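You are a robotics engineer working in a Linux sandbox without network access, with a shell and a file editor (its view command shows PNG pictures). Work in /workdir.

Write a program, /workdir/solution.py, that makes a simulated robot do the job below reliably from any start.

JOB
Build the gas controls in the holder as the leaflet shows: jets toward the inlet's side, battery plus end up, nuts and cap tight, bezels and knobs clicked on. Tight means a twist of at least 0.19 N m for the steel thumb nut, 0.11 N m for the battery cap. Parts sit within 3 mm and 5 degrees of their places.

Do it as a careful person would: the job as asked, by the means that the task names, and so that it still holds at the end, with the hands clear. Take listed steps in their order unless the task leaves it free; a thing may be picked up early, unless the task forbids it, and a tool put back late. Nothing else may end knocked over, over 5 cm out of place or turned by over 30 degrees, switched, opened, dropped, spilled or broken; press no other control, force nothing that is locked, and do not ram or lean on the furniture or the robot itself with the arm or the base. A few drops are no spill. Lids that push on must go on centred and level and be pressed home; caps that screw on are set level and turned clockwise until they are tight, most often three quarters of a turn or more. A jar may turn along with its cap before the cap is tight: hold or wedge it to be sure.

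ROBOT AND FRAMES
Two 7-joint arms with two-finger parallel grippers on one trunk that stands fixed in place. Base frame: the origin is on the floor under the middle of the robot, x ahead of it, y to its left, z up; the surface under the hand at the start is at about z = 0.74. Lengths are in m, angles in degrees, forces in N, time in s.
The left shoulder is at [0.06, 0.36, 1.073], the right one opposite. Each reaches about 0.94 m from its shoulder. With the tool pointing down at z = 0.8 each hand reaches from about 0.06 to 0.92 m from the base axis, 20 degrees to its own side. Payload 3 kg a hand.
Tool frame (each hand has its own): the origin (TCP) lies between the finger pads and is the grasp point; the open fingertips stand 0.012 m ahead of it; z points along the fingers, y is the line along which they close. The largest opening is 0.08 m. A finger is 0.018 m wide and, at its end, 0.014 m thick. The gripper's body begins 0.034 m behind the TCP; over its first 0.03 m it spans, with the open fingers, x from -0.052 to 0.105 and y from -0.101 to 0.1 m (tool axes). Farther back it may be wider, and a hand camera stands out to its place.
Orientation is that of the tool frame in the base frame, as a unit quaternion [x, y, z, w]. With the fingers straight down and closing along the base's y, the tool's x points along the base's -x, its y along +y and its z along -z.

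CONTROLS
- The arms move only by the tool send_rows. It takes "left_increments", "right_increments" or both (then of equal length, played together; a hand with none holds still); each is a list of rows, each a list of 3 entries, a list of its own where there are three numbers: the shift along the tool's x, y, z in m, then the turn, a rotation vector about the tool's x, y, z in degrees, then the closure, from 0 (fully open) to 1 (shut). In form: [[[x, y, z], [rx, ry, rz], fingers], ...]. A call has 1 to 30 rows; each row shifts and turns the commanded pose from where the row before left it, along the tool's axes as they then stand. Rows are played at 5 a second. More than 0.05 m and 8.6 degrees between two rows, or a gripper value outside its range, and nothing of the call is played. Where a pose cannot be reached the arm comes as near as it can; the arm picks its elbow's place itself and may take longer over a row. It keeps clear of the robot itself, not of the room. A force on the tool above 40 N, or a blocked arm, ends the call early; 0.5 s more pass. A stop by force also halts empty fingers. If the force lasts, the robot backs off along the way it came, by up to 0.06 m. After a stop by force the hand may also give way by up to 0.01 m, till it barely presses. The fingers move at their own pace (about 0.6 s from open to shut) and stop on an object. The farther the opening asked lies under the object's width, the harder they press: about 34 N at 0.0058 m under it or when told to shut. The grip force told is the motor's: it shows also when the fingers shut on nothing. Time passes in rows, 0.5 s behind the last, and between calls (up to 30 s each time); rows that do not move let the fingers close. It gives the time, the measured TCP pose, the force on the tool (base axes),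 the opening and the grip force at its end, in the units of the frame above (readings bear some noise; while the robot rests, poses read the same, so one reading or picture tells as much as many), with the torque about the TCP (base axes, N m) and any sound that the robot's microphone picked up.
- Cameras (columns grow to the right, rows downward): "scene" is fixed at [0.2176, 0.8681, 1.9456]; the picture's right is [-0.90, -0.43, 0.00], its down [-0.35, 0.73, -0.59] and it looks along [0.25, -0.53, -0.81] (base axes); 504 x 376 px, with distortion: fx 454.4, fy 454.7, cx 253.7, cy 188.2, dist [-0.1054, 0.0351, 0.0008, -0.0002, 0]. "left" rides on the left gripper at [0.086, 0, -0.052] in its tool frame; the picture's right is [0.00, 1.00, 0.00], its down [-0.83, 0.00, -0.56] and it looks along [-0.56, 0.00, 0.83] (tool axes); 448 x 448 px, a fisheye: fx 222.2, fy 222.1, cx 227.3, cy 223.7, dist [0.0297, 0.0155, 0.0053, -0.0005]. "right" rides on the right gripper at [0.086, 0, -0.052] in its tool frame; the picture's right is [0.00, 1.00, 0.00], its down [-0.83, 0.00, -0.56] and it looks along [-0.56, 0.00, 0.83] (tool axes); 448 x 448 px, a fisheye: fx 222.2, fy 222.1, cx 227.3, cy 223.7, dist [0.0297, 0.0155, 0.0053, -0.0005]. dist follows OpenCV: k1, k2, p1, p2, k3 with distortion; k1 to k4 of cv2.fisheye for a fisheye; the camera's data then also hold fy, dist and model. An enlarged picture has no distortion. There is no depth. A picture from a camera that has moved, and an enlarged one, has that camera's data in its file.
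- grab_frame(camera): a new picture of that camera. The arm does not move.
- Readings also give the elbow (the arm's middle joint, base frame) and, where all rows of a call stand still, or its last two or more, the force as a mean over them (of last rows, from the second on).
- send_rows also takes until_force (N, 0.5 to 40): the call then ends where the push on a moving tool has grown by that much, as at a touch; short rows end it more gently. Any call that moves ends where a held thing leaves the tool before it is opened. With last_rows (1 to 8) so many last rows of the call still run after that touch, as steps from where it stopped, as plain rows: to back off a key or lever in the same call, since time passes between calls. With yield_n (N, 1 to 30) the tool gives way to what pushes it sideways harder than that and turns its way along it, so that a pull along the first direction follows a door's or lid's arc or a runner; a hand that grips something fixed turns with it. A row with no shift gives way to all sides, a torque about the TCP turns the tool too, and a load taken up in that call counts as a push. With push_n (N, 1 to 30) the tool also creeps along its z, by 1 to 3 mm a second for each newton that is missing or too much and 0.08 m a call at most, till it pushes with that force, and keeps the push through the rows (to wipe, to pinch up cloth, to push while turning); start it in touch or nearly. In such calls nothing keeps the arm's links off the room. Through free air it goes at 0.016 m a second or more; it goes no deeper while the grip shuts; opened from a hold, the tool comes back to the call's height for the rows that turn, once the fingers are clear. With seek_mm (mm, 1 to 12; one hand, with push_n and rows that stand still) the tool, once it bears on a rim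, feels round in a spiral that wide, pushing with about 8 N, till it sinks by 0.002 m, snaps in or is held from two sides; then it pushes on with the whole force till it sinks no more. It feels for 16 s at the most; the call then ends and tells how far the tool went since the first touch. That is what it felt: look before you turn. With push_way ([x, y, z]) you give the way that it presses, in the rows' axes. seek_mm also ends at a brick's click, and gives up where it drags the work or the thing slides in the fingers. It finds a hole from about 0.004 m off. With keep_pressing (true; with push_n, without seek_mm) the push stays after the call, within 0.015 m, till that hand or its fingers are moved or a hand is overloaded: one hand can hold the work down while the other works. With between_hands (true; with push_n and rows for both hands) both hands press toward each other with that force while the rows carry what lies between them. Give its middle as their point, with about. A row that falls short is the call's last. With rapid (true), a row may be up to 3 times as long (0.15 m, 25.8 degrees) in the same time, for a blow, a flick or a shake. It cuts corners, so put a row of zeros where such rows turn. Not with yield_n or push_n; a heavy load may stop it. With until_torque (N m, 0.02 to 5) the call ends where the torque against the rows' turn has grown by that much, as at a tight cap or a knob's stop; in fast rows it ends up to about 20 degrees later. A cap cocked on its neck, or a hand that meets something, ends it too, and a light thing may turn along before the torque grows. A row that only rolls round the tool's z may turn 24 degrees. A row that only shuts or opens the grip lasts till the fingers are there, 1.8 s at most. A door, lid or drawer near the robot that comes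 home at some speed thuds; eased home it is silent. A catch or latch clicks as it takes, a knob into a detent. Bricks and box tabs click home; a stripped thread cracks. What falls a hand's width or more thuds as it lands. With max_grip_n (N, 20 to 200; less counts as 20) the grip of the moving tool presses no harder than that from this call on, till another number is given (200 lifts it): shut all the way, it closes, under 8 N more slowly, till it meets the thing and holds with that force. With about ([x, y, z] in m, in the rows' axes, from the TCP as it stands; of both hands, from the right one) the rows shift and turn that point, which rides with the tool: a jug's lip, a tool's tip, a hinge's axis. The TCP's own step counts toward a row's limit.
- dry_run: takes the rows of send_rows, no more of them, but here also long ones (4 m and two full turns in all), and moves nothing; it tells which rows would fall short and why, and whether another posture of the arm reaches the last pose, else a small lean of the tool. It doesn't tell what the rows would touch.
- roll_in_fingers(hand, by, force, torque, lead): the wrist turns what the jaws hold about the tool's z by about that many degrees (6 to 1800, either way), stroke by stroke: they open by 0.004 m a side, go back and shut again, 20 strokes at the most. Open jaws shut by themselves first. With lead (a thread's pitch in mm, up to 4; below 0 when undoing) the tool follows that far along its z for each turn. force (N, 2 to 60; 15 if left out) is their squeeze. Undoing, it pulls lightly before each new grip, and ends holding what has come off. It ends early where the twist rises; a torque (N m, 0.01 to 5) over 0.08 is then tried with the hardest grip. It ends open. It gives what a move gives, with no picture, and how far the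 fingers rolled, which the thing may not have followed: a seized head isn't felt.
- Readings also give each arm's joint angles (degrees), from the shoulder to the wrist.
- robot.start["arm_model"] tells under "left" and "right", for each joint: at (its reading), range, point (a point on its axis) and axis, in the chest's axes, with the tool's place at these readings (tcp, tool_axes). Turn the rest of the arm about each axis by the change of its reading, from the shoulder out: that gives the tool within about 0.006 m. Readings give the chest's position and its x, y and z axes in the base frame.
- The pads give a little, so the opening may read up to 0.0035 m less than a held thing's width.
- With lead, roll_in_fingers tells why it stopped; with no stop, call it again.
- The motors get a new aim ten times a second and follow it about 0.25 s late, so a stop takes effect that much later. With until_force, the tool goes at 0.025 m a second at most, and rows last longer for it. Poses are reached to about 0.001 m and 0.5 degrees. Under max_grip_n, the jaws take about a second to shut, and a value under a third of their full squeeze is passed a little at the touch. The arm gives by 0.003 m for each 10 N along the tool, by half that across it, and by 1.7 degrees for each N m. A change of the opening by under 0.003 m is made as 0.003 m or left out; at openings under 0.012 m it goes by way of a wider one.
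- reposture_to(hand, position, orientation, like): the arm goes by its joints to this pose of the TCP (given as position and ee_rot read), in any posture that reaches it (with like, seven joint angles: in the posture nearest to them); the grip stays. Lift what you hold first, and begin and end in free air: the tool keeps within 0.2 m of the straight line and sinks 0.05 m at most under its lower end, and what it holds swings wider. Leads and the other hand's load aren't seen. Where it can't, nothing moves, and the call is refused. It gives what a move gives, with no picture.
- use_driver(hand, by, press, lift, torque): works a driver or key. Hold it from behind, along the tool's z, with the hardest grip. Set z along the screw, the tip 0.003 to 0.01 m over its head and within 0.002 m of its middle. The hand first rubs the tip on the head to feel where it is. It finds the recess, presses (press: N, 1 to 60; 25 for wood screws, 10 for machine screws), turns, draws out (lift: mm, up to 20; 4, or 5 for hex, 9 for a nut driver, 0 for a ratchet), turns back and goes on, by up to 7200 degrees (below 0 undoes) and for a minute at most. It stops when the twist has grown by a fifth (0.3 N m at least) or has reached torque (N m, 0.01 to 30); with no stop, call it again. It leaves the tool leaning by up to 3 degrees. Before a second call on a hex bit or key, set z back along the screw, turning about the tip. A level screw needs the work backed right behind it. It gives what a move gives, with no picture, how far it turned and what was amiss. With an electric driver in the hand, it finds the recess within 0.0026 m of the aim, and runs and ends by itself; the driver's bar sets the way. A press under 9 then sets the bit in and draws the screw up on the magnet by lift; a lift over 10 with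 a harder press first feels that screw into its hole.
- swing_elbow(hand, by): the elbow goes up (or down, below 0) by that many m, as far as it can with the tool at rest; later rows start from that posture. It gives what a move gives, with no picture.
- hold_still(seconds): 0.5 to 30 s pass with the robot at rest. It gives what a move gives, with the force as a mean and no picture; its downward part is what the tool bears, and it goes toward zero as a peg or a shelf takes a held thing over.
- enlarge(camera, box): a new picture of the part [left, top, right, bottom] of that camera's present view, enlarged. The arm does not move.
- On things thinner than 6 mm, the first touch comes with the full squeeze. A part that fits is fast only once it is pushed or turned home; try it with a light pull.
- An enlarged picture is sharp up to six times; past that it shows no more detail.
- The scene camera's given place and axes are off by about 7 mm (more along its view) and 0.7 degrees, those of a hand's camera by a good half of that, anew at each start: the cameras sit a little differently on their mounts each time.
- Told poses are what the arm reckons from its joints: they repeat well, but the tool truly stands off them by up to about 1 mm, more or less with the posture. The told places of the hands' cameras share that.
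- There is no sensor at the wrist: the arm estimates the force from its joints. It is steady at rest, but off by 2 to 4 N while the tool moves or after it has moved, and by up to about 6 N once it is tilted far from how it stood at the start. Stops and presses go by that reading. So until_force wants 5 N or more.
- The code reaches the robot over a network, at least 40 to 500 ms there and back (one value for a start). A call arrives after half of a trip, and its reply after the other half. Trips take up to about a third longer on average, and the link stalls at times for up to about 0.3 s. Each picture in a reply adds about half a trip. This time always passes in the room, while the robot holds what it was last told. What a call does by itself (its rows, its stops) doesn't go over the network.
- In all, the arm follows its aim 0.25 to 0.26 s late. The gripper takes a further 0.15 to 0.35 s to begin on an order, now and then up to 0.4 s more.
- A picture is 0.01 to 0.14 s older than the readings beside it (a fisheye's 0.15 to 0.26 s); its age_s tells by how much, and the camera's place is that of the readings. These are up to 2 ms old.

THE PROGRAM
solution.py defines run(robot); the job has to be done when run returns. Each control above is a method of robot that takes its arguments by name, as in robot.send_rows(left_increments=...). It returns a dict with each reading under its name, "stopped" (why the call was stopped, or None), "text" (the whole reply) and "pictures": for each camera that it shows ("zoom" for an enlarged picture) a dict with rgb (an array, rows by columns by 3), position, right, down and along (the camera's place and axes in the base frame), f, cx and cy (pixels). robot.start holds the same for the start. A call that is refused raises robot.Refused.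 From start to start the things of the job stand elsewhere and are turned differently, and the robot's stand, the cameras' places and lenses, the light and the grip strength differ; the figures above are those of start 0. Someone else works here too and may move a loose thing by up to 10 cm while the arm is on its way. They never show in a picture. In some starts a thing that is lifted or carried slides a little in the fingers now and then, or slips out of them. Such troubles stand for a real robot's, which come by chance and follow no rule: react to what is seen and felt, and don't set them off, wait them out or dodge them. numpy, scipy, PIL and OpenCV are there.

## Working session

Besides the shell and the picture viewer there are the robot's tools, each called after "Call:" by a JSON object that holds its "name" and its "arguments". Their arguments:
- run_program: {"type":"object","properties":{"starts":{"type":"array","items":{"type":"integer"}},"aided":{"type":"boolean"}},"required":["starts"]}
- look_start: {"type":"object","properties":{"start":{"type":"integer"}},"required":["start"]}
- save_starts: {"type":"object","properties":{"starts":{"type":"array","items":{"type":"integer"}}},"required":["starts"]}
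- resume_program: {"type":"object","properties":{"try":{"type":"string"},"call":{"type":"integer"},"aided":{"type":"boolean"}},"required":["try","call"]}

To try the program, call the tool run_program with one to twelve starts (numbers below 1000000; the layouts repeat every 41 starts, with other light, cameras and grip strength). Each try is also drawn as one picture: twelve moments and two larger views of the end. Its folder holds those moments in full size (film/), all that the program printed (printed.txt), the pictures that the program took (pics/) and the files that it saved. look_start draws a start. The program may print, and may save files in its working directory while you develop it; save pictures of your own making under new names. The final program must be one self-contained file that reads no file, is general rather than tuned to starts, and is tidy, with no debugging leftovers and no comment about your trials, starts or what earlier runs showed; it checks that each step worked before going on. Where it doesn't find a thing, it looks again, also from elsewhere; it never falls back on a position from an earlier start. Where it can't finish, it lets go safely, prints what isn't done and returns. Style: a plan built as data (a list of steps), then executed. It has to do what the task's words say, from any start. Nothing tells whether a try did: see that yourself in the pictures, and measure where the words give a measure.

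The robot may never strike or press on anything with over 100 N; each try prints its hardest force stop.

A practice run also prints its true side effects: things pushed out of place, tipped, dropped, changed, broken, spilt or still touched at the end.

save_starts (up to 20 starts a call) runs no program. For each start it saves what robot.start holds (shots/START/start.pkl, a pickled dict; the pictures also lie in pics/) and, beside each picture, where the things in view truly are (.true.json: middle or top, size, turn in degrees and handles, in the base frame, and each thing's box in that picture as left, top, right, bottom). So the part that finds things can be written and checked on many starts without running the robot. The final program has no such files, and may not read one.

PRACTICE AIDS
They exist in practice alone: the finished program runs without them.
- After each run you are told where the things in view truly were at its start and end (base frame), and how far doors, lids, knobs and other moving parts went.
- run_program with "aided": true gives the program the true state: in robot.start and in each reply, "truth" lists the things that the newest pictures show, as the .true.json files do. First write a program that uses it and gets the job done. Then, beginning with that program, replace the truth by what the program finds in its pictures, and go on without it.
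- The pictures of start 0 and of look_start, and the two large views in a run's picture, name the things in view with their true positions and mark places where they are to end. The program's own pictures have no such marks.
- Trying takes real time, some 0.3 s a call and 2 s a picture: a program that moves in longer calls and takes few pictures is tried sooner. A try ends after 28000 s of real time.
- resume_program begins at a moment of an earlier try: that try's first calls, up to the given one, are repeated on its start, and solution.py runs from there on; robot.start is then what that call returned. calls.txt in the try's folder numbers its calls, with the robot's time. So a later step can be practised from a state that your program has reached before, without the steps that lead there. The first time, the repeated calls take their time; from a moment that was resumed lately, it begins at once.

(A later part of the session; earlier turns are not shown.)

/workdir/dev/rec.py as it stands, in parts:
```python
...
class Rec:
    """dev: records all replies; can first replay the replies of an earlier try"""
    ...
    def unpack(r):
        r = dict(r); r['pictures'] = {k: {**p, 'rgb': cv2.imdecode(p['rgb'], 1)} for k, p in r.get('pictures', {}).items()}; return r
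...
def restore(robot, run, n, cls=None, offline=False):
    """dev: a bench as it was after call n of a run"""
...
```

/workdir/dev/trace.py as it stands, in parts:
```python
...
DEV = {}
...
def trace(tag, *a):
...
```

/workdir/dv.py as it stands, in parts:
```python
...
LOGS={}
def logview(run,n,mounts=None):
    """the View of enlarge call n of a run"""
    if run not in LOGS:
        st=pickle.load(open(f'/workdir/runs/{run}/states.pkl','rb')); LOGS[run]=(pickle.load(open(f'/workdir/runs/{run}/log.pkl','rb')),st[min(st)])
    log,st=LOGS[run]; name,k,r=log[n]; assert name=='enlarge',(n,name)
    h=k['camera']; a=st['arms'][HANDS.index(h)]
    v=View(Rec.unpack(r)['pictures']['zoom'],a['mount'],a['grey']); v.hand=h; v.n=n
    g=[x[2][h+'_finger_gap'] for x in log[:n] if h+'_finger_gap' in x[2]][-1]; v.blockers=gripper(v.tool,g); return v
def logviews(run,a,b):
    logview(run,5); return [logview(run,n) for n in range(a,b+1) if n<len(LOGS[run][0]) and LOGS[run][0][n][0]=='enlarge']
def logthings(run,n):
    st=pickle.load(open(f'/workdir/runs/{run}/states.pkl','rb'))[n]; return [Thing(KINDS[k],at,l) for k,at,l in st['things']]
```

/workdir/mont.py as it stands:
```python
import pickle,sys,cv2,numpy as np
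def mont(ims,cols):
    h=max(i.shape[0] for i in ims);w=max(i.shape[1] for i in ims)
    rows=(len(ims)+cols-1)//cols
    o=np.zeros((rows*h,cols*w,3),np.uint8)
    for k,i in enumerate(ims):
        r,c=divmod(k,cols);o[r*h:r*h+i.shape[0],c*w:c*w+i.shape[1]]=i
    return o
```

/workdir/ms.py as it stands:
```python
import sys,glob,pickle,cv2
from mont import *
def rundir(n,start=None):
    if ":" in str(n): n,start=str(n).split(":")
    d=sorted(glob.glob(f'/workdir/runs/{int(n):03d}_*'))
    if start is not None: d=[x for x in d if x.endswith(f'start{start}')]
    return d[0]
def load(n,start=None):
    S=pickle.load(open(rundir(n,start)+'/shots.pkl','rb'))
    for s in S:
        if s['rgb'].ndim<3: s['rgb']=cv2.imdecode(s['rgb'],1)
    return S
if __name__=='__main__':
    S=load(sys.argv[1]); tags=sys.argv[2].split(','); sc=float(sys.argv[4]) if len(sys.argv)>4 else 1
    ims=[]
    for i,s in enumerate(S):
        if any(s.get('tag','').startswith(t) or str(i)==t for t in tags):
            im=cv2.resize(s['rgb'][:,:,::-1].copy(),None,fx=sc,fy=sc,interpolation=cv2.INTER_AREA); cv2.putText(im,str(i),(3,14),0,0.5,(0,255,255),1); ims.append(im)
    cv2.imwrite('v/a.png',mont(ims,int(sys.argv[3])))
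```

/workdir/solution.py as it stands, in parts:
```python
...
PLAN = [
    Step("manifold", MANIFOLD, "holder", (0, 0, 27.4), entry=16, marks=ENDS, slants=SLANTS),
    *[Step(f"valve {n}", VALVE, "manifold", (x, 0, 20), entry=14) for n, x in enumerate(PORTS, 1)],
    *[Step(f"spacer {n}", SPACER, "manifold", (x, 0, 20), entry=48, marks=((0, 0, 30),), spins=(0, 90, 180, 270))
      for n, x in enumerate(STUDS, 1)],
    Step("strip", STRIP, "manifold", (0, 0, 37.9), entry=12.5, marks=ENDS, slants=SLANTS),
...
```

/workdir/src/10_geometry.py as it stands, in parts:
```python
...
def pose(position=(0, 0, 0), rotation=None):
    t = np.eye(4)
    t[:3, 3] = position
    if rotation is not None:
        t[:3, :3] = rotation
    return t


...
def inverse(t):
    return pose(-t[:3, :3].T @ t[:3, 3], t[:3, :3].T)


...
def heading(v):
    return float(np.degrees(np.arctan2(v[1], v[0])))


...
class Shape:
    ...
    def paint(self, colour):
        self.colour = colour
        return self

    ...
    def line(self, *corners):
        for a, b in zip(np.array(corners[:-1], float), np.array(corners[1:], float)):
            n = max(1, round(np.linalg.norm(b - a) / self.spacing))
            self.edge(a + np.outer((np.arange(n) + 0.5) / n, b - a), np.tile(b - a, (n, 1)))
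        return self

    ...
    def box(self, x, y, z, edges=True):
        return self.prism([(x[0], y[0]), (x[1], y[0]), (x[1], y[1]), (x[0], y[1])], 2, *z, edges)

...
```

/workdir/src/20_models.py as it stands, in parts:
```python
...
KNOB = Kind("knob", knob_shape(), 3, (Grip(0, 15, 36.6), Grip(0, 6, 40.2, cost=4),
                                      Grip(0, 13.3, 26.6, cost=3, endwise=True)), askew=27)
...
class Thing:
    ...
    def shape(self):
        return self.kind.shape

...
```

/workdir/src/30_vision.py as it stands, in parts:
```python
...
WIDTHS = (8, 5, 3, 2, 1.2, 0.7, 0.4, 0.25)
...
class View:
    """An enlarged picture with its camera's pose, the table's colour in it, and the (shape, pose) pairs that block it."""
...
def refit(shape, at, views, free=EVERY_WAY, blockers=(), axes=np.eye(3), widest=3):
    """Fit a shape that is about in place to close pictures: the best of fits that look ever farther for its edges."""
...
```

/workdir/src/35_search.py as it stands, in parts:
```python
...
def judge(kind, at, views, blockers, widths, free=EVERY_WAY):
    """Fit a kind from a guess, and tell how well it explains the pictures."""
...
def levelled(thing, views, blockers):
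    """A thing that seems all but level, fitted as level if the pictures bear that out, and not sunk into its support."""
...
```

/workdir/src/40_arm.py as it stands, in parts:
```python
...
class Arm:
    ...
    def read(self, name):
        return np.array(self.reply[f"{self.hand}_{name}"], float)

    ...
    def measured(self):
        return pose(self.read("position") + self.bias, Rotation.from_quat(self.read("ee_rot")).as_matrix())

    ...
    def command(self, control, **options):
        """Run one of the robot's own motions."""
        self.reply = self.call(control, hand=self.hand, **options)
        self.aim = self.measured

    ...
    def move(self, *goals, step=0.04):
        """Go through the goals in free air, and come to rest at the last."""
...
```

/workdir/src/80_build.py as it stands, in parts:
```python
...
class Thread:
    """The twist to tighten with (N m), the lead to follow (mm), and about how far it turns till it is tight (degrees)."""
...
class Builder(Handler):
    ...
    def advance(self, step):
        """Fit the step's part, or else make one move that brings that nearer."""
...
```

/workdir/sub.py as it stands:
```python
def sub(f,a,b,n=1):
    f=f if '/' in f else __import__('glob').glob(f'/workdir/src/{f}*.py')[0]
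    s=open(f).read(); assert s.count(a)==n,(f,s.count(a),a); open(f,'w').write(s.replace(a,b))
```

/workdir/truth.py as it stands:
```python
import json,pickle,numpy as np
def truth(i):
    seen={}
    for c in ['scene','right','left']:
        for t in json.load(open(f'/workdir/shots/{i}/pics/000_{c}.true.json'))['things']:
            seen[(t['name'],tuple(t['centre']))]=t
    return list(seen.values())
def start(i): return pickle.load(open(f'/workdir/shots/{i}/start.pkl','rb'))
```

View /workdir/v/a.png

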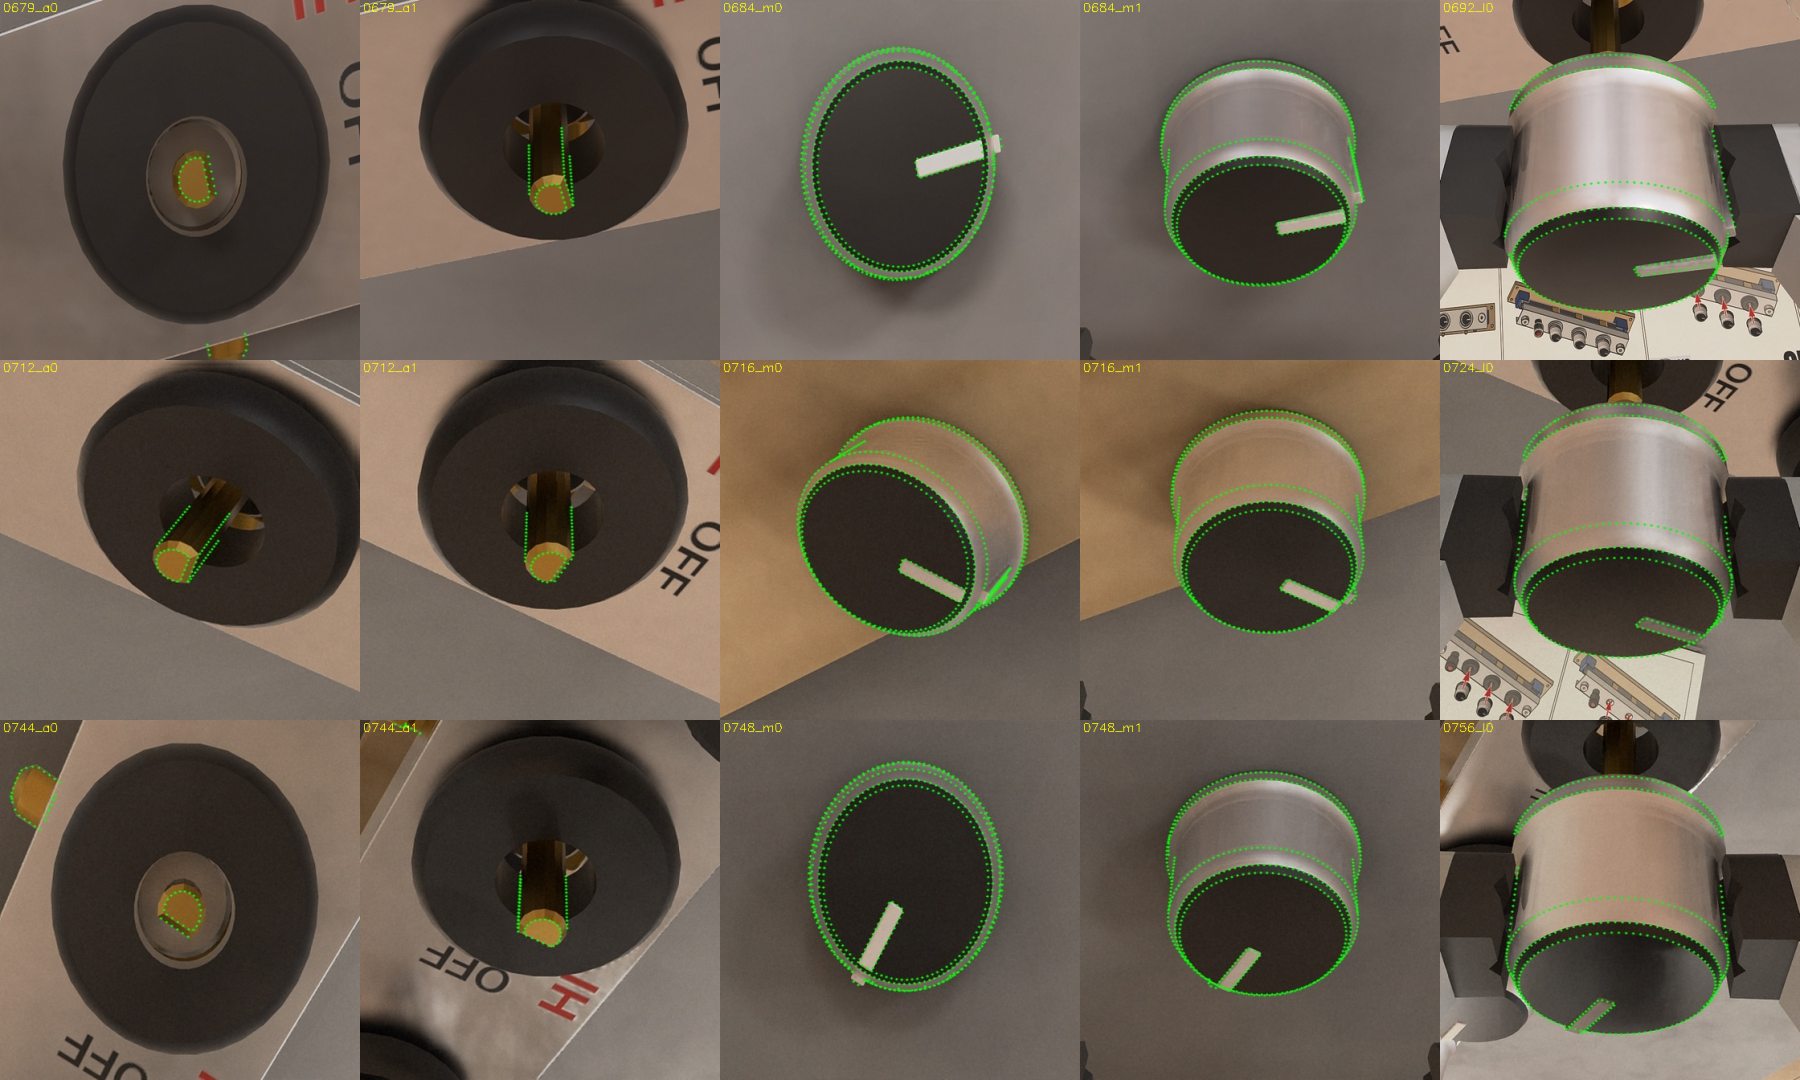

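```bash
cd /workdir; cat dv.py | head -70; cat > dev/k1.py <<'E'
from dv import *
import pickle
r,b=restore(None,'022_start1',674,Builder,True)
arm=b.arms[0]
log=pickle.load(open('runs/022_start1/log.pkl','rb'))
v=View(Rec.unpack(log[692][2])['pictures']['zoom'],arm.mount,arm.grey)
cv2.imwrite('v/a.png',np.hstack([cv2.resize(v.rgb[:,:,::-1],None,fx=2,fy=2,interpolation=cv2.INTER_CUBIC), cv2.resize(cv2.imread('runs/022_start1/o_0692_l0.jpg'),None,fx=2,fy=2)]))
E
./py dev/k1.py
```

```text
"""dev helpers: load src modules into one namespace"""
import glob,pickle,sys,os
for _f in sorted(glob.glob('/workdir/src/*.py')):
    exec(compile(open(_f).read(),_f,'exec'),globals())
from mont import mont
from ms import load
from truth import truth,start
np.set_printoptions(suppress=True,linewidth=160,precision=4)
def overlay(view,items,scale=2,crop=None):
    im=cv2.resize(view.rgb[:,:,::-1].copy(),None,fx=scale,fy=scale,interpolation=cv2.INTER_CUBIC)
    for k,(shape,at) in enumerate(items):
        p,t=view.outline(shape,at)
        if not len(p): continue
        for u in (view.project(p)+0.5)*scale-0.5:
            cv2.circle(im,(int(round(u[0]*16)),int(round(u[1]*16))),12,[(0,255,0),(255,0,255),(255,255,0),(0,0,255)][k%4],-1,cv2.LINE_AA,4)
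    if crop is not None:
        shape,at=items[0]; u=(view.project(apply(at,shape.middle))+0.5)*scale
        im=cv2.getRectSubPix(im,(crop,crop),tuple(map(float,u)))
    return im
def label(im,s):
    cv2.putText(im,str(s),(3,14),0,0.5,(0,255,255),1); return im
exec(open('/workdir/dev/rec.py').read())
LOGS={}
def logview(run,n,mounts=None):
    """the View of enlarge call n of a run"""
    if run not in LOGS:
        st=pickle.load(open(f'/workdir/runs/{run}/states.pkl','rb')); LOGS[run]=(pickle.load(open(f'/workdir/runs/{run}/log.pkl','rb')),st[min(st)])
    log,st=LOGS[run]; name,k,r=log[n]; assert name=='enlarge',(n,name)
    h=k['camera']; a=st['arms'][HANDS.index(h)]
    v=View(Rec.unpack(r)['pictures']['zoom'],a['mount'],a['grey']); v.hand=h; v.n=n
    g=[x[2][h+'_finger_gap'] for x in log[:n] if h+'_finger_gap' in x[2]][-1]; v.blockers=gripper(v.tool,g); return v
def logviews(run,a,b):
    logview(run,5); return [logview(run,n) for n in range(a,b+1) if n<len(LOGS[run][0]) and LOGS[run][0][n][0]=='enlarge']
def logthings(run,n):
    st=pickle.load(open(f'/workdir/runs/{run}/states.pkl','rb'))[n]; return [Thing(KINDS[k],at,l) for k,at,l in st['things']]
```

View /workdir/v/a.png

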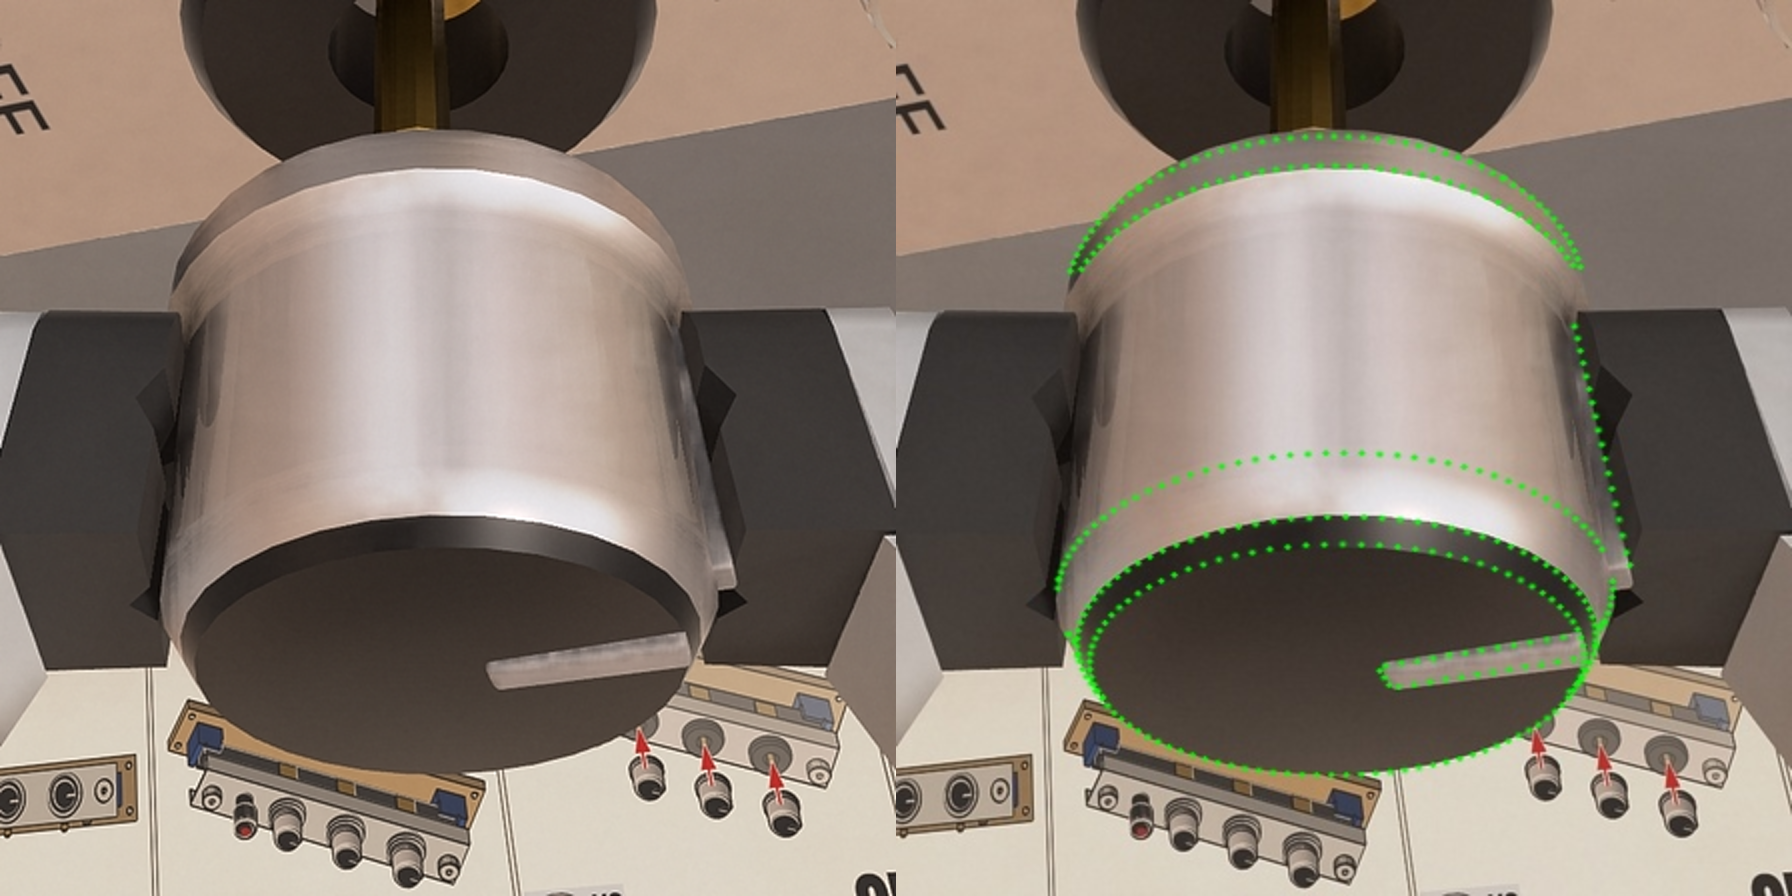

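```bash
cd /workdir; cat > dev/k2.py <<'E'
from dv import *
import time
exec(open('/workdir/dev/trace.py').read())
import io,contextlib
for run,n,name in [('022_start1',674,'knob 1'),('022_start1',706,'knob 2'),('022_start1',738,'knob 3'),('023_start5',807,'knob 1'),('023_start5',838,'knob 2'),('023_start5',868,'knob 3'),('022_start10',688,'knob 1'),('022_start10',743,'knob 2')]:
    r,b=restore(None,run,n,Builder,True); DEV['rec']=r; r.upto=n+20
    step=next(s for s in PLAN if s.name==name); b.step=step
    f=io.StringIO()
    with contextlib.redirect_stdout(f):
        try: b.advance(step)
        except (SystemExit,AssertionError) as e: pass
    print(run,name,*[l[l.index('['):] [-42:] for l in f.getvalue().split('\n') if ' measure ' in l or ' load ' in l],sep=' | ')
E
./py dev/k2.py; ./py -c "
from sub import sub
sub('20','(x, y, 27.3)','(x, y, 26.95)')"; ./py dev/k2.py
```

```text
022_start1 | knob 1
022_start1 | knob 2
022_start1 | knob 3
023_start5 | knob 1
023_start5 | knob 2
023_start5 | knob 3
022_start10 | knob 1
022_start10 | knob 2
022_start1 | knob 1
022_start1 | knob 2
022_start1 | knob 3
023_start5 | knob 1
023_start5 | knob 2
023_start5 | knob 3
022_start10 | knob 1
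022_start10 | knob 2
```

```bash
cd /workdir; cat > dev/k2.py <<'E'
from dv import *
for run,n,m,g,l in [('022_start1',674,684,688,692),('022_start1',706,716,720,724),('022_start1',738,748,752,756),('023_start5',807,816,820,824),('023_start5',838,846,850,854),('023_start5',868,877,881,887),('022_start10',688,698,702,706),('022_start10',743,753,757,761)]:
    vs=logviews(run,m-4,m)[-2:]; log=LOGS[run][0]; h=vs[0].hand
    tool=pose(log[g][2][h+'_position'],Rotation.from_quat(log[g][2][h+'_ee_rot']).as_matrix())
    things=logthings(run,n); th=min((t for t in things if t.kind is KNOB),key=lambda t:np.linalg.norm(t.middle-tool[:3,3])); oth=[t for t in things if t is not th]
    mt=judge(KNOB,refit(KNOB.shape,th.at,vs,blockers=oth,widest=5)[0],vs,oth,WIDTHS[-1:]); at=levelled(mt.thing,vs,oth).at
    v=logview(run,l); e=v.tool@inverse(tool)@at
    a,s=refit(KNOB.shape,e,[v],(0,1,2,4,5),axes=v.tool[:3,:3],widest=8)
    print(run,n,'spin %.1f'%heading(at[:3,0]),'ptr in hand %.0f'%heading((inverse(tool)@at)[:3,0]),'load d %.1f sup %.2f'%(heading((inverse(e)@a)[:3,0]),s), 'truth',[t['yaw'] for t in truth(int(run.split('start')[1])) if 'knob' in t['name'] and np.linalg.norm(np.array(t['centre'])-th.middle)<0.01])
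E
./py dev/k2.py;  ./py -c "
from sub import sub
sub('20','(x, y, 26.95)','(x, y, 27.3)')"; ./py dev/k2.py
```

```text
022_start1 674 spin -91.3 ptr in hand -104 load d -3.1 sup 0.66 truth []
022_start1 706 spin -62.2 ptr in hand -58 load d -1.4 sup 0.60 truth [-62.0]
022_start1 738 spin 153.3 ptr in hand 29 load d 2.3 sup 0.66 truth [153.0]
023_start5 807 spin -95.6 ptr in hand -75 load d -3.2 sup 0.58 truth [-96.0]
023_start5 838 spin 25.2 ptr in hand -134 load d 2.0 sup 0.61 truth [26.0]
023_start5 868 spin -158.3 ptr in hand -111 load d -0.4 sup 0.64 truth [-158.0]
022_start10 688 spin -75.3 ptr in hand -45 load d -2.8 sup 0.61 truth []
022_start10 743 spin 105.8 ptr in hand -104 load d -2.3 sup 0.66 truth []
022_start1 674 spin -90.9 ptr in hand -105 load d 4.2 sup 0.67 truth []
022_start1 706 spin -60.8 ptr in hand -60 load d 0.4 sup 0.59 truth [-62.0]
022_start1 738 spin 153.0 ptr in hand 30 load d 0.6 sup 0.65 truth [153.0]
023_start5 807 spin -95.1 ptr in hand -75 load d 0.2 sup 0.58 truth [-96.0]
023_start5 838 spin 25.7 ptr in hand -135 load d 1.8 sup 0.62 truth [26.0]
023_start5 868 spin -158.0 ptr in hand -111 load d 0.8 sup 0.65 truth [-158.0]
022_start10 688 spin -74.9 ptr in hand -45 load d -0.6 sup 0.61 truth []
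022_start10 743 spin 106.2 ptr in hand -105 load d 0.4 sup 0.66 truth []
```

```bash
cd /workdir; cp src/20_models.py /tmp/20.py; for z in "26.6, 27.3" "26.6, 27.6" "26.8, 27.5" "26.4, 27.4"; do cp /tmp/20.py src/20_models.py; ./py -c "
from sub import sub
sub('20','return shape.line(*[(x, y, 27.3) for x, y in ((-14.7, 1.45), (-3, 1.45), (-3, -1.45), (-14.7, -1.45))])','return shape.paint(\"white\").box((-14.7, -3), (-1.45, 1.45), ($z))')"; echo $z; ./py dev/k2.py | cut -d' ' -f3,4,11-16 | tr '\n' '|'; echo; done; cp /tmp/20.py src/20_models.py
```

```text
26.6, 27.3
spin -91.2 -1.5 sup 0.66 truth []|spin -61.5 -0.0 sup 0.58 truth [-62.0]|spin 153.1 0.8 sup 0.65 truth [153.0]|spin -95.4 -2.1 sup 0.57 truth [-96.0]|spin 25.2 1.8 sup 0.60 truth [26.0]|spin -158.2 -1.6 sup 0.64 truth [-158.0]|spin -75.2 -1.0 sup 0.60 truth []|spin 106.1 -1.2 sup 0.64 truth []|
26.6, 27.6
spin -91.2 0.6 sup 0.64 truth []|spin -60.3 -1.2 sup 0.57 truth [-62.0]|spin 152.9 -0.5 sup 0.64 truth [153.0]|spin -95.4 1.6 sup 0.57 truth [-96.0]|spin 25.4 2.3 sup 0.60 truth [26.0]|spin -158.2 -0.1 sup 0.62 truth [-158.0]|spin -75.2 1.4 sup 0.58 truth []|spin 106.4 0.3 sup 0.63 truth []|
26.8, 27.5
spin -91.1 0.6 sup 0.66 truth []|spin -60.8 -0.4 sup 0.59 truth [-62.0]|spin 152.9 -0.1 sup 0.65 truth [153.0]|spin -95.3 0.1 sup 0.58 truth [-96.0]|spin 25.3 2.1 sup 0.61 truth [26.0]|spin -158.1 0.1 sup 0.64 truth [-158.0]|spin -75.1 0.3 sup 0.60 truth []|spin 106.3 0.6 sup 0.65 truth []|
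26.4, 27.4
spin -90.8 2.0 sup 0.67 truth []|spin -60.4 -0.1 sup 0.59 truth [-62.0]|spin 152.8 0.2 sup 0.66 truth [153.0]|spin -95.1 1.0 sup 0.58 truth [-96.0]|spin 25.8 1.8 sup 0.62 truth [26.0]|spin -157.9 1.2 sup 0.64 truth [-158.0]|spin -74.8 0.0 sup 0.61 truth []|spin 106.4 1.3 sup 0.64 truth []|
```

```bash
cd /workdir; ./py -c "
from sub import sub
sub('20','return shape.line(*[(x, y, 27.3) for x, y in ((-14.7, 1.45), (-3, 1.45), (-3, -1.45), (-14.7, -1.45))])','return shape.box((-14.7, -3), (-1.45, 1.45), (26.8, 27.5))')"; ./py dev/k2.py
cat > dev/fix.py <<'E'
_screw = b.screw
def screw(arm, thread, seat, b=b, robot=robot, _screw=_screw):
    def nut():
        r = robot.enlarge(camera=arm.hand, box=[150, 200, 300, 400])
        ts = [t for t in r.get('truth', []) if ('cap' in t['name'] or 'nut' in t['name']) and np.linalg.norm(np.array(t['centre']) - seat[:3, 3]) < 0.03]
        return (ts[0]['yaw'], ts[0]['centre'][2]) if ts else None
    def show(tag):
        print(robot.n, tag, nut(), 't', arm.reply['t'], 'z %.4f' % arm.measured[2, 3], 'gap', arm.gap, 'q7 %.0f' % arm.read('joint angles')[6], arm.reply.get('fingers rolled', ''), arm.reply.get('strokes', ''), (arm.reply['stopped'] or '')[:70], arm.reply.get('heard') or '')
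    show('start')
    _screw(arm, thread, seat); show('end'); home = arm.aim
    if b.step.name == 'cap':
        for torque in (0.16, 0.16, 0.2, 0.25, 0.3, 0.4, 0.5):
            arm.command("roll_in_fingers", by=140, force=60, torque=torque); show(f'roll {torque}'); arm.move(home)
b.screw = screw
E
./mkgo "('023_start20',434)" 12
```

```text
022_start1 674 spin -91.1 ptr in hand -105 load d 0.6 sup 0.66 truth []
022_start1 706 spin -60.8 ptr in hand -60 load d -0.4 sup 0.59 truth [-62.0]
022_start1 738 spin 152.9 ptr in hand 30 load d -0.1 sup 0.65 truth [153.0]
023_start5 807 spin -95.3 ptr in hand -75 load d 0.1 sup 0.58 truth [-96.0]
023_start5 838 spin 25.3 ptr in hand -135 load d 2.1 sup 0.61 truth [26.0]
023_start5 868 spin -158.1 ptr in hand -111 load d 0.1 sup 0.64 truth [-158.0]
022_start10 688 spin -75.1 ptr in hand -45 load d 0.3 sup 0.60 truth []
022_start10 743 spin 106.3 ptr in hand -105 load d 0.6 sup 0.65 truth []
2181 solution.py
```

Call:
{"name": "resume_program", "arguments": {"try": "023_start20", "call": 434, "aided": true}}

```text
start 20: the program ran to its end; ended at 1770 s after 225 calls; force stops 0; side effects: none; picture: runs/026_start20/film.png
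truly, at the start (base frame, m): gas manifold middle [0.734, 0.078, 0.774], turned -94.0 degrees; control strip middle [0.837, 0.089, 0.762], turned -88.0 degrees; gas valve middle [0.765, 0.427, 0.793], turned 139.0 degrees; gas valve middle [0.544, 0.184, 0.779], turned 148.0 degrees; gas valve middle [0.836, 0.551, 0.779], turned -55.0 degrees; white spacer middle [0.73, 0.334, 0.772], turned -43.0 degrees; white spacer middle [0.584, 0.432, 0.758], turned 156.0 degrees; teal battery middle [0.528, -0.097, 0.765], turned -171.0 degrees; black bezel middle [0.723, -0.146, 0.761], turned 114.0 degrees; small silver knob middle [0.883, -0.252, 0.753], turned -42.0 degrees; black bezel middle [0.536, -0.318, 0.747], turned 154.0 degrees; small silver knob middle [0.628, 0.06, 0.765], turned -59.0 degrees; black bezel middle [0.677, -0.392, 0.747], turned -92.0 degrees; small silver knob middle [0.805, -0.201, 0.767], turned -142.0 degrees; steel thumb nut middle [0.829, 0.466, 0.747], turned 126.0 degrees; steel thumb nut middle [0.846, 0.335, 0.747], turned -16.0 degrees
truly, at the end (base frame, m): gas manifold middle [0.651, 0.088, 0.801], turned -90.0 degrees; control strip middle [0.639, 0.088, 0.827], turned -90.0 degrees; gas valve middle [0.651, 0.032, 0.812], turned -90.0 degrees; gas valve middle [0.651, 0.112, 0.812], turned -90.0 degrees; gas valve middle [0.651, 0.192, 0.812], turned -90.0 degrees; white spacer middle [0.64, -0.073, 0.805], turned 52.0 degrees; teal battery middle [0.639, -0.026, 0.835], turned -113.0 degrees; black bezel middle [0.639, 0.193, 0.828], turned -164.0 degrees; small silver knob middle [0.883, -0.252, 0.753], turned -42.0 degrees; black bezel middle [0.536, -0.318, 0.747], turned 154.0 degrees; small silver knob middle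 [0.491, 0.036, 0.753], turned -62.0 degrees; black bezel middle [0.677, -0.392, 0.747], turned -92.0 degrees; small silver knob middle [0.805, -0.201, 0.767], turned -143.0 degrees; steel thumb nut middle [0.639, -0.072, 0.833], turned -12.0 degrees; steel thumb nut middle [0.639, 0.248, 0.833], turned -127.0 degrees; battery cap middle [0.638, -0.026, 0.855], turned 96.0 degrees
built 12 real 974 488 nut 2: the nut is not where it was; 499 nut 2: the left hand did not get there (stopped in row 23 (left hand): the held thing left the to
```

```bash
cd /workdir; cut -c1-220 runs/026_start20/full.txt | grep -v "grasp\|measure\|MARK"
```

```text
== 434 fit nut 1 left cost 2.4 from [0.845 0.335 0.748] tilt 0 hold [ 0.  0. 15.] slant 0.0 yaw -6 lean 0 -> [0.64  0.246 0.841] yaw -90 lean 0
442 aim [-0.89 -1.43 -0.99] mm [0. 0. 0.] deg sup 0.60
454 load gap 23.8 sup 0.78 d [ 1.07 -0.02 -0.73] [-0.    0.47  0.49]
458 entry at [ 0.14 -0.04 11.72] F [-1.   0.1  0.7] T [ 0.03 -0.15  0.2 ] gap 0.0238 []
459 press at [ 0.04 -0.04  6.42] F [-0.2 -0.2  1.3] T [-0.03 -0.02  0.21] gap 0.0238 ['stop 8 (left hand): forc']
459 start (-102.0, 0.839) t 905.7 z 0.8464 gap 0.0238 q7 -72   stopped in row 8 (left hand): the force on the tool changed by as much 
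461 roll at [-0.61 -1.06 20.69] F [-0.7  0.6 -1. ] T [-0.01 -0.01  0.11] gap 0.0377 ['fingers rolled: 900.0', 'strokes: 7']
463 roll at [-0.41 -1.16 16.09] F [-1.   0.8  0. ] T [ 0.   -0.1   0.12] gap 0.0377 ['fingers rolled: 900.0', 'strokes: 6']
465 roll at [-0.71 -0.76 14.59] F [-0.7  1.7 -0.3] T [-0.13  0.01  0.1 ] gap 0.0377 ['fingers rolled: 365.0', 'strokes: 4', 'stopped: the twist at the wrist rose to the torque asked for']
467 roll at [ 0.09 -0.26 14.89] F [-0.5  0.6  0. ] T [ 0.02 -0.12  0.1 ] gap 0.0377 ['fingers rolled: 22.0', 'strokes: 2', 'stopped: the twist at the wrist rose to the torque asked for']
468 end (-128.0, 0.833) t 1089.8 z 0.8391 gap 0.0336 q7 93    
== 471 fit nut 2 left cost 3.0 from [0.828 0.465 0.748] tilt 0 hold [ 0.   0.  17.5] slant 0.0 yaw 13 lean 0 -> [ 0.638 -0.073  0.842] yaw -90 lean 0
475 aim [ 0.46 -0.42  0.67] mm [0. 0. 0.] deg sup 0.57
488 TROUBLE ['advance', 'fit_in', 'take']
nut 2: the nut is not where it was
== 488 relocate nut left cost 5.9 from [0.886 0.465 0.747] tilt 0 hold [ 0.   0.  17.5] slant -20.0 yaw 10 lean 20 -> [ 0.43  -0.144  0.758] yaw -30 lean 20
499 TROUBLE ['advance', '<genexpr>', 'relocate', 'put_down', 'travel', 'move']
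== 510 fit nut 2 left cost 2.4 from [ 0.475 -0.089  0.748] tilt 0 hold [ 0.  0. 15.] slant 0.0 yaw -42 lean 0 -> [ 0.638 -0.073  0.84 ] yaw -90 lean 0
517 aim [-0.2  0.2 -0.1] mm [0. 0. 0.] deg sup 0.53
529 load gap 23.8 sup 0.88 d [ 0.7   0.05 -0.77] [ -0.43   0.05 -13.05]
533 entry at [-0.37 -0.55 11.38] F [-0.6  0.2  0.9] T [-0.05  0.    0.18] gap 0.0238 []
534 press at [-0.07 -0.45  5.88] F [0.3 0.2 2.2] T [-0.04  0.08  0.15] gap 0.0238 ['stop 8 (left hand): forc']
534 start (16.0, 0.839) t 1219.3 z 0.8463 gap 0.0238 q7 -60   stopped in row 8 (left hand): the force on the tool changed by as much 
536 roll at [-0.21 -0.86 19.52] F [ 0.8  1.3 -0.4] T [-0.15  0.07  0.19] gap 0.0374 ['fingers rolled: 900.0', 'strokes: 7']
538 roll at [-0.01 -0.86 16.92] F [ 0.4  1.7 -0.3] T [-0.13  0.04  0.1 ] gap 0.0377 ['fingers rolled: 900.0', 'strokes: 7']
540 roll at [-0.61  0.34 14.42] F [ 0.9  0.1 -0.5] T [ 0.05  0.14 -0.02] gap 0.0377 ['fingers rolled: 369.0', 'strokes: 5', 'stopped: the twist at the wrist rose to the torque asked for']
542 roll at [-0.21  0.04 14.72] F [ 0.2  0.9 -1.6] T [-0.02 -0.01  0.06] gap 0.0377 ['fingers rolled: 0.0', 'strokes: 2', 'stopped: the twist at the wrist rose to the torque asked for']
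543 end (-12.0, 0.833) t 1410.2 z 0.8401 gap 0.0336 q7 -46    
== 546 fit battery right cost 1.0 from [ 0.528 -0.098  0.766] tilt 0 hold [ 0.  0. 45.] slant 0.0 yaw 32 lean 0 -> [ 0.64  -0.027  0.855] yaw 90 lean 0
553 aim [ 0.52 -1.34 -0.02] mm [0. 0. 0.] deg sup 0.68
565 load gap 13.0 sup 0.69 d [ 1.08  0.34 -2.36] [-0.22 -1.11 -0.64]
569 entry at [-0.09 -0.38 42.04] F [-0.2 -0.6  1.8] T [0.09 0.11 0.1 ] gap 0.013 []
570 press at [0.01 0.32 6.74] F [-1.5 -2.1  1.3] T [ 0.21 -0.13  0.16] gap 0.013 ['stop 27 (right hand): fo']
576 placed battery [ 0.36 -0.19  1.87] mm [ -0.  -0. 150.] deg
== 576 fit cap right cost 1.1 from [ 0.61  -0.353  0.767] tilt 0 hold [ 0.  0. 15.] slant 0.0 yaw -2 lean 0 -> [ 0.639 -0.028  0.857] yaw 90 lean 0
580 aim [-0.21  0.33 -0.19] mm [0. 0. 0.] deg sup 0.66
592 load gap 29.6 sup 0.55 d [-0.54  0.17  0.27] [-0.01 -0.92 -1.36]
596 entry at [ 0.03 -0.57 10.29] F [-0.8  0.2  2.7] T [ 0.    0.03 -0.01] gap 0.0296 []
597 press at [-0.27 -0.37  3.49] F [ 0.7 -1.1  3.5] T [-0.01  0.16  0.27] gap 0.0296 ['stop 9 (right hand): for']
597 start (96.0, 0.858) t 1507.1 z 0.8600 gap 0.0296 q7 -54   stopped in row 9 (right hand): the force on the tool changed by as muc 
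599 roll at [ 0.2  -0.38 16.09] F [ 0.6  0.2 -1. ] T [-0.06  0.15  0.08] gap 0.0461 ['fingers rolled: 682.0', 'strokes: 6', 'stopped: the twist at the wrist rose to the torque asked for']
601 roll at [-0.2   0.02 14.29] F [-2.2 -3.2  0.6] T [ 0.27 -0.2   0.04] gap 0.0461 ['fingers rolled: 2.0', 'strokes: 2', 'stopped: the twist at the wrist rose to the torque asked for']
602 end (98.0, 0.855) t 1580.2 z 0.8562 gap 0.0391 q7 -52    
604 roll 0.16 (97.0, 0.855) t 1594.2 z 0.8563 gap 0.0461 q7 -44 2.0 2 the twist at the wrist rose to the torque asked for 
607 roll 0.16 (99.0, 0.855) t 1609.1 z 0.8566 gap 0.0461 q7 -47 1.0 2 the twist at the wrist rose to the torque asked for 
610 roll 0.2 (97.0, 0.855) t 1623.9 z 0.8563 gap 0.0461 q7 -43 2.0 2 the twist at the wrist rose to the torque asked for 
613 roll 0.25 (96.0, 0.855) t 1639.0 z 0.8568 gap 0.0461 q7 -42 1.0 2 the twist at the wrist rose to the torque asked for 
616 roll 0.3 (97.0, 0.855) t 1654.1 z 0.8564 gap 0.0461 q7 -43 2.0 2 the twist at the wrist rose to the torque asked for 
619 roll 0.4 (96.0, 0.855) t 1669.2 z 0.8567 gap 0.0461 q7 -42 2.0 2 the twist at the wrist rose to the torque asked for 
622 roll 0.5 (96.0, 0.855) t 1684.9 z 0.8568 gap 0.0464 q7 -41 11.0 2 the twist at the wrist rose to the torque asked for 
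== 626 fit bezel 1 right cost 4.6 from [ 0.723 -0.148  0.761] tilt 0 hold [ 0.   0.  16.5] slant 0.0 yaw 1 lean 0 -> [0.639 0.191 0.837] yaw 90 lean 0
630 aim [0.67 1.13 0.47] mm [0. 0. 0.] deg sup 0.84
642 load gap 46.7 sup 0.67 d [0.84 0.15 0.4 ] [0.28 0.03 5.01]
646 entry at [-0.39 -0.62  6.89] F [-0.3 -0.7  0.8] T [0.1  0.08 0.13] gap 0.0467 []
647 press at [-0.19  0.38  3.39] F [ 0.8 -0.1  2.2] T [-0.06  0.17  0.17] gap 0.0467 ['stop 7 (right hand): for']
648 seek True at [-0.69  4.08  0.69] F [ 1.2 -3.1  3.1] T [0.23 0.21 0.05] gap 0.0458 ['the right tool went sinc', 'stop 5 (right hand): it ']
656 p20 at [0.56 0.09 0.18] F [ 0.6 -1.2  2.3] T [0.06 0.09 0.12] gap 0.0145 ['heard: snap', 'stop 20 (right hand): fo']
```

```bash
cd /workdir; rm dev/fix.py; ./py -c "
from sub import sub
sub('80','Thread(0.16, 1.8, 660)','Thread(0.2, 1.5, 700)')"
./mkgo
```

```text
2181 solution.py
```

Call:
{"name": "run_program", "arguments": {"starts": [14,24,8,27]}}

```text
start 14: the program ran to its end; ended at 2428 s after 950 calls; force stops 0; side effects: none; picture: runs/027_start14/film.png
truly, at the start (base frame, m): gas manifold middle [0.704, -0.052, 0.774], turned -90.0 degrees; control strip middle [0.776, -0.013, 0.762], turned -91.0 degrees; gas valve middle [0.514, 0.214, 0.793], turned -158.0 degrees; gas valve middle [0.653, 0.316, 0.793], turned -29.0 degrees; gas valve middle [0.501, -0.037, 0.779], turned 152.0 degrees; white spacer middle [0.645, 0.428, 0.758], turned 15.0 degrees; white spacer middle [0.629, 0.379, 0.772], turned 35.0 degrees; teal battery middle [0.892, -0.261, 0.765], turned 18.0 degrees; black bezel middle [0.501, -0.512, 0.747], turned 81.0 degrees; small silver knob middle [0.801, -0.409, 0.753], turned 7.0 degrees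; black bezel middle [0.739, -0.286, 0.761], turned -94.0 degrees; small silver knob middle [0.727, -0.547, 0.753], turned 46.0 degrees; black bezel middle [0.519, -0.419, 0.747], turned -4.0 degrees; small silver knob middle [0.654, -0.568, 0.753], turned -101.0 degrees; steel thumb nut middle [0.792, 0.289, 0.747], turned 109.0 degrees; steel thumb nut middle [0.582, -0.03, 0.759], turned 48.0 degrees
truly, at the end (base frame, m): gas manifold middle [0.601, -0.063, 0.801], turned -90.0 degrees; control strip middle [0.589, -0.064, 0.827], turned -90.0 degrees; gas valve middle [0.602, 0.042, 0.812], turned -90.0 degrees; gas valve middle [0.602, -0.038, 0.812], turned -90.0 degrees; gas valve middle [0.601, -0.119, 0.812], turned -90.0 degrees; white spacer middle [0.589, -0.223, 0.805], turned 89.0 degrees; white spacer middle [0.59, 0.097, 0.805], turned -62.0 degrees; teal battery middle [0.589, -0.178, 0.835], turned -9.0 degrees; black bezel middle [0.589, -0.119, 0.828], turned -176.0 degrees; small silver knob middle [0.59, 0.042, 0.85], turned -92.0 degrees; black bezel middle [0.589, 0.041, 0.828], turned -3.0 degrees; small silver knob middle [0.59, -0.038, 0.85], turned -90.0 degrees; black bezel middle [0.589, -0.039, 0.828], turned 106.0 degrees; small silver knob middle [0.589, -0.119, 0.85], turned -90.0 degrees; steel thumb nut middle [0.589, 0.097, 0.833], turned -2.0 degrees; steel thumb nut middle [0.589, -0.223, 0.833], turned 81.0 degrees
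built 17 real 2468 313 spacer 2: the left hand did not get there (stopped in row 17 (left hand): the held thing left the to; 514 battery: the right hand did not get there (stopped in row 24 (right hand): the held thing left the ; 777 knob 2: the right hand did not get there (stopped in row 9 (right hand): the held thing left the t; 855 knob 3: the left hand did not get there (stopped in row 4 (left hand): the held thing left the too

start 24: the program ran to its end; ended at 2075 s after 866 calls; force stops 0; side effects: none; picture: runs/027_start24/film.png
truly, at the start (base frame, m): gas manifold middle [0.695, -0.06, 0.774], turned 89.0 degrees; control strip middle [0.779, -0.071, 0.762], turned -92.0 degrees; gas valve middle [0.533, 0.299, 0.779], turned -159.0 degrees; gas valve middle [0.598, 0.413, 0.779], turned 39.0 degrees; gas valve middle [0.692, 0.132, 0.752], turned 113.0 degrees; white spacer middle [0.725, 0.136, 0.758], turned -163.0 degrees; white spacer middle [0.548, 0.406, 0.758], turned 64.0 degrees; teal battery middle [0.794, -0.427, 0.765], turned -136.0 degrees; black bezel middle [0.54, -0.15, 0.75], turned -44.0 degrees; small silver knob middle [0.666, -0.077, 0.759], turned -83.0 degrees; black bezel middle [0.775, -0.303, 0.751], turned 120.0 degrees; small silver knob middle [0.669, -0.44, 0.767], turned 156.0 degrees; black bezel middle [0.534, -0.47, 0.751], turned -108.0 degrees; small silver knob middle [0.531, -0.546, 0.753], turned -179.0 degrees; steel thumb nut middle [0.766, 0.373, 0.752], turned 94.0 degrees; steel thumb nut middle [0.541, 0.052, 0.747], turned -132.0 degrees
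truly, at the end (base frame, m): gas manifold middle [0.601, -0.063, 0.801], turned -90.0 degrees; control strip middle [0.589, -0.063, 0.827], turned -90.0 degrees; gas valve middle [0.602, -0.038, 0.812], turned -90.0 degrees; gas valve middle [0.602, -0.118, 0.812], turned -90.0 degrees; gas valve middle [0.602, 0.042, 0.812], turned -90.0 degrees; white spacer middle [0.589, -0.223, 0.805], turned 152.0 degrees; white spacer middle [0.589, 0.096, 0.805], turned -13.0 degrees; teal battery middle [0.589, -0.178, 0.835], turned -47.0 degrees; black bezel middle [0.589, 0.042, 0.828], turned -135.0 degrees; small silver knob middle [0.59, -0.118, 0.85], turned -91.0 degrees; black bezel middle [0.589, -0.038, 0.828], turned -147.0 degrees; small silver knob middle [0.59, 0.042, 0.85], turned -91.0 degrees; black bezel middle [0.589, -0.118, 0.828], turned -21.0 degrees; small silver knob middle [0.59, -0.038, 0.85], turned -91.0 degrees; steel thumb nut middle [0.589, -0.223, 0.833], turned 27.0 degrees; steel thumb nut middle [0.589, 0.097, 0.833], turned -153.0 degrees
built 17 real 2212

start 8: the program ran to its end; ended at 2037 s after 744 calls; force stops 0; side effects: none; picture: runs/027_start8/film.png
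truly, at the start (base frame, m): gas manifold middle [0.74, 0.007, 0.774], turned -95.0 degrees; control strip middle [0.83, 0.018, 0.762], turned 90.0 degrees; gas valve middle [0.587, 0.099, 0.779], turned -105.0 degrees; gas valve middle [0.746, 0.471, 0.779], turned -4.0 degrees; gas valve middle [0.55, 0.305, 0.779], turned -25.0 degrees; white spacer middle [0.818, 0.297, 0.747], turned 91.0 degrees; white spacer middle [0.535, 0.176, 0.758], turned -89.0 degrees; teal battery middle [0.583, -0.566, 0.765], turned 87.0 degrees; black bezel middle [0.55, 0.025, 0.747], turned -46.0 degrees; small silver knob middle [0.542, -0.18, 0.753], turned 150.0 degrees; black bezel middle [0.547, -0.383, 0.747], turned -49.0 degrees; small silver knob middle [0.855, -0.24, 0.753], turned -179.0 degrees; black bezel middle [0.604, -0.259, 0.761], turned 98.0 degrees; small silver knob middle [0.705, -0.482, 0.76], turned -162.0 degrees; steel thumb nut middle [0.645, -0.061, 0.759], turned 48.0 degrees; steel thumb nut middle [0.826, 0.428, 0.747], turned -123.0 degrees
truly, at the end (base frame, m): gas manifold middle [0.651, -0.014, 0.801], turned -90.0 degrees; control strip middle [0.639, -0.013, 0.827], turned -90.0 degrees; gas valve middle [0.651, 0.091, 0.812], turned -90.0 degrees; gas valve middle [0.651, -0.068, 0.812], turned -91.0 degrees; gas valve middle [0.651, 0.011, 0.812], turned -90.0 degrees; white spacer middle [0.639, -0.173, 0.805], turned -18.0 degrees; white spacer middle [0.64, 0.146, 0.805], turned -43.0 degrees; black bezel middle [0.639, -0.068, 0.828], turned -134.0 degrees; small silver knob middle [0.639, 0.091, 0.85], turned -91.0 degrees; black bezel middle [0.639, 0.012, 0.828], turned 40.0 degrees; small silver knob middle [0.639, -0.068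, 0.85], turned -90.0 degrees; black bezel middle [0.639, 0.092, 0.828], turned 157.0 degrees; small silver knob middle [0.639, 0.011, 0.85], turned -90.0 degrees; steel thumb nut middle [0.639, 0.146, 0.833], turned 80.0 degrees; steel thumb nut middle [0.639, -0.174, 0.833], turned 115.0 degrees; battery cap middle [0.638, -0.127, 0.855], turned -11.0 degrees
built 17 real 2117

start 27: the program ran to its end; ended at 2187 s after 901 calls; force stops 0; side effects: none; picture: runs/027_start27/film.png
truly, at the start (base frame, m): gas manifold middle [0.535, 0.16, 0.774], turned 99.0 degrees; control strip middle [0.876, 0.053, 0.762], turned -88.0 degrees; gas valve middle [0.776, 0.247, 0.779], turned 102.0 degrees; gas valve middle [0.813, 0.579, 0.779], turned 35.0 degrees; gas valve middle [0.938, 0.336, 0.779], turned -178.0 degrees; white spacer middle [0.644, 0.231, 0.758], turned -38.0 degrees; white spacer middle [0.805, 0.353, 0.772], turned -110.0 degrees; teal battery middle [0.77, -0.122, 0.765], turned -49.0 degrees; black bezel middle [0.75, -0.368, 0.761], turned 120.0 degrees; small silver knob middle [0.79, -0.05, 0.753], turned 60.0 degrees; black bezel middle [0.64, -0.052, 0.75], turned -32.0 degrees; small silver knob middle [0.926, -0.241, 0.753], turned -150.0 degrees; black bezel middle [0.584, -0.253, 0.747], turned -44.0 degrees; small silver knob middle [0.667, -0.366, 0.767], turned 143.0 degrees; steel thumb nut middle [0.613, 0.499, 0.747], turned -47.0 degrees; steel thumb nut middle [0.742, 0.067, 0.747], turned -178.0 degrees
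truly, at the end (base frame, m): gas manifold middle [0.701, 0.088, 0.801], turned -90.0 degrees; control strip middle [0.689, 0.088, 0.827], turned -90.0 degrees; gas valve middle [0.702, 0.112, 0.812], turned -90.0 degrees; gas valve middle [0.702, 0.192, 0.812], turned -90.0 degrees; gas valve middle [0.702, 0.032, 0.812], turned -90.0 degrees; white spacer middle [0.689, -0.072, 0.805], turned 51.0 degrees; white spacer middle [0.689, 0.248, 0.805], turned 88.0 degrees; teal battery middle [0.689, -0.026, 0.835], turned 43.0 degrees; black bezel middle [0.689, 0.113, 0.828], turned -152.0 degrees; small silver knob middle [0.69, 0.112, 0.85], turned -90.0 degrees; black bezel middle [0.689, 0.192, 0.828], turned -75.0 degrees; small silver knob middle [0.69, 0.192, 0.85], turned -88.0 degrees; black bezel middle [0.688, 0.033, 0.828], turned 37.0 degrees; small silver knob middle [0.69, 0.032, 0.85], turned -92.0 degrees; steel thumb nut middle [0.689, 0.248, 0.833], turned -177.0 degrees; steel thumb nut middle [0.689, -0.072, 0.833], turned 48.0 degrees
built 17 real 2404 378 strip: the right hand did not get there (stopped in row 7 (right hand): the held thing left the t; 787 knob 2: the right hand did not get there (stopped in row 9 (right hand): the held thing left the t
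```

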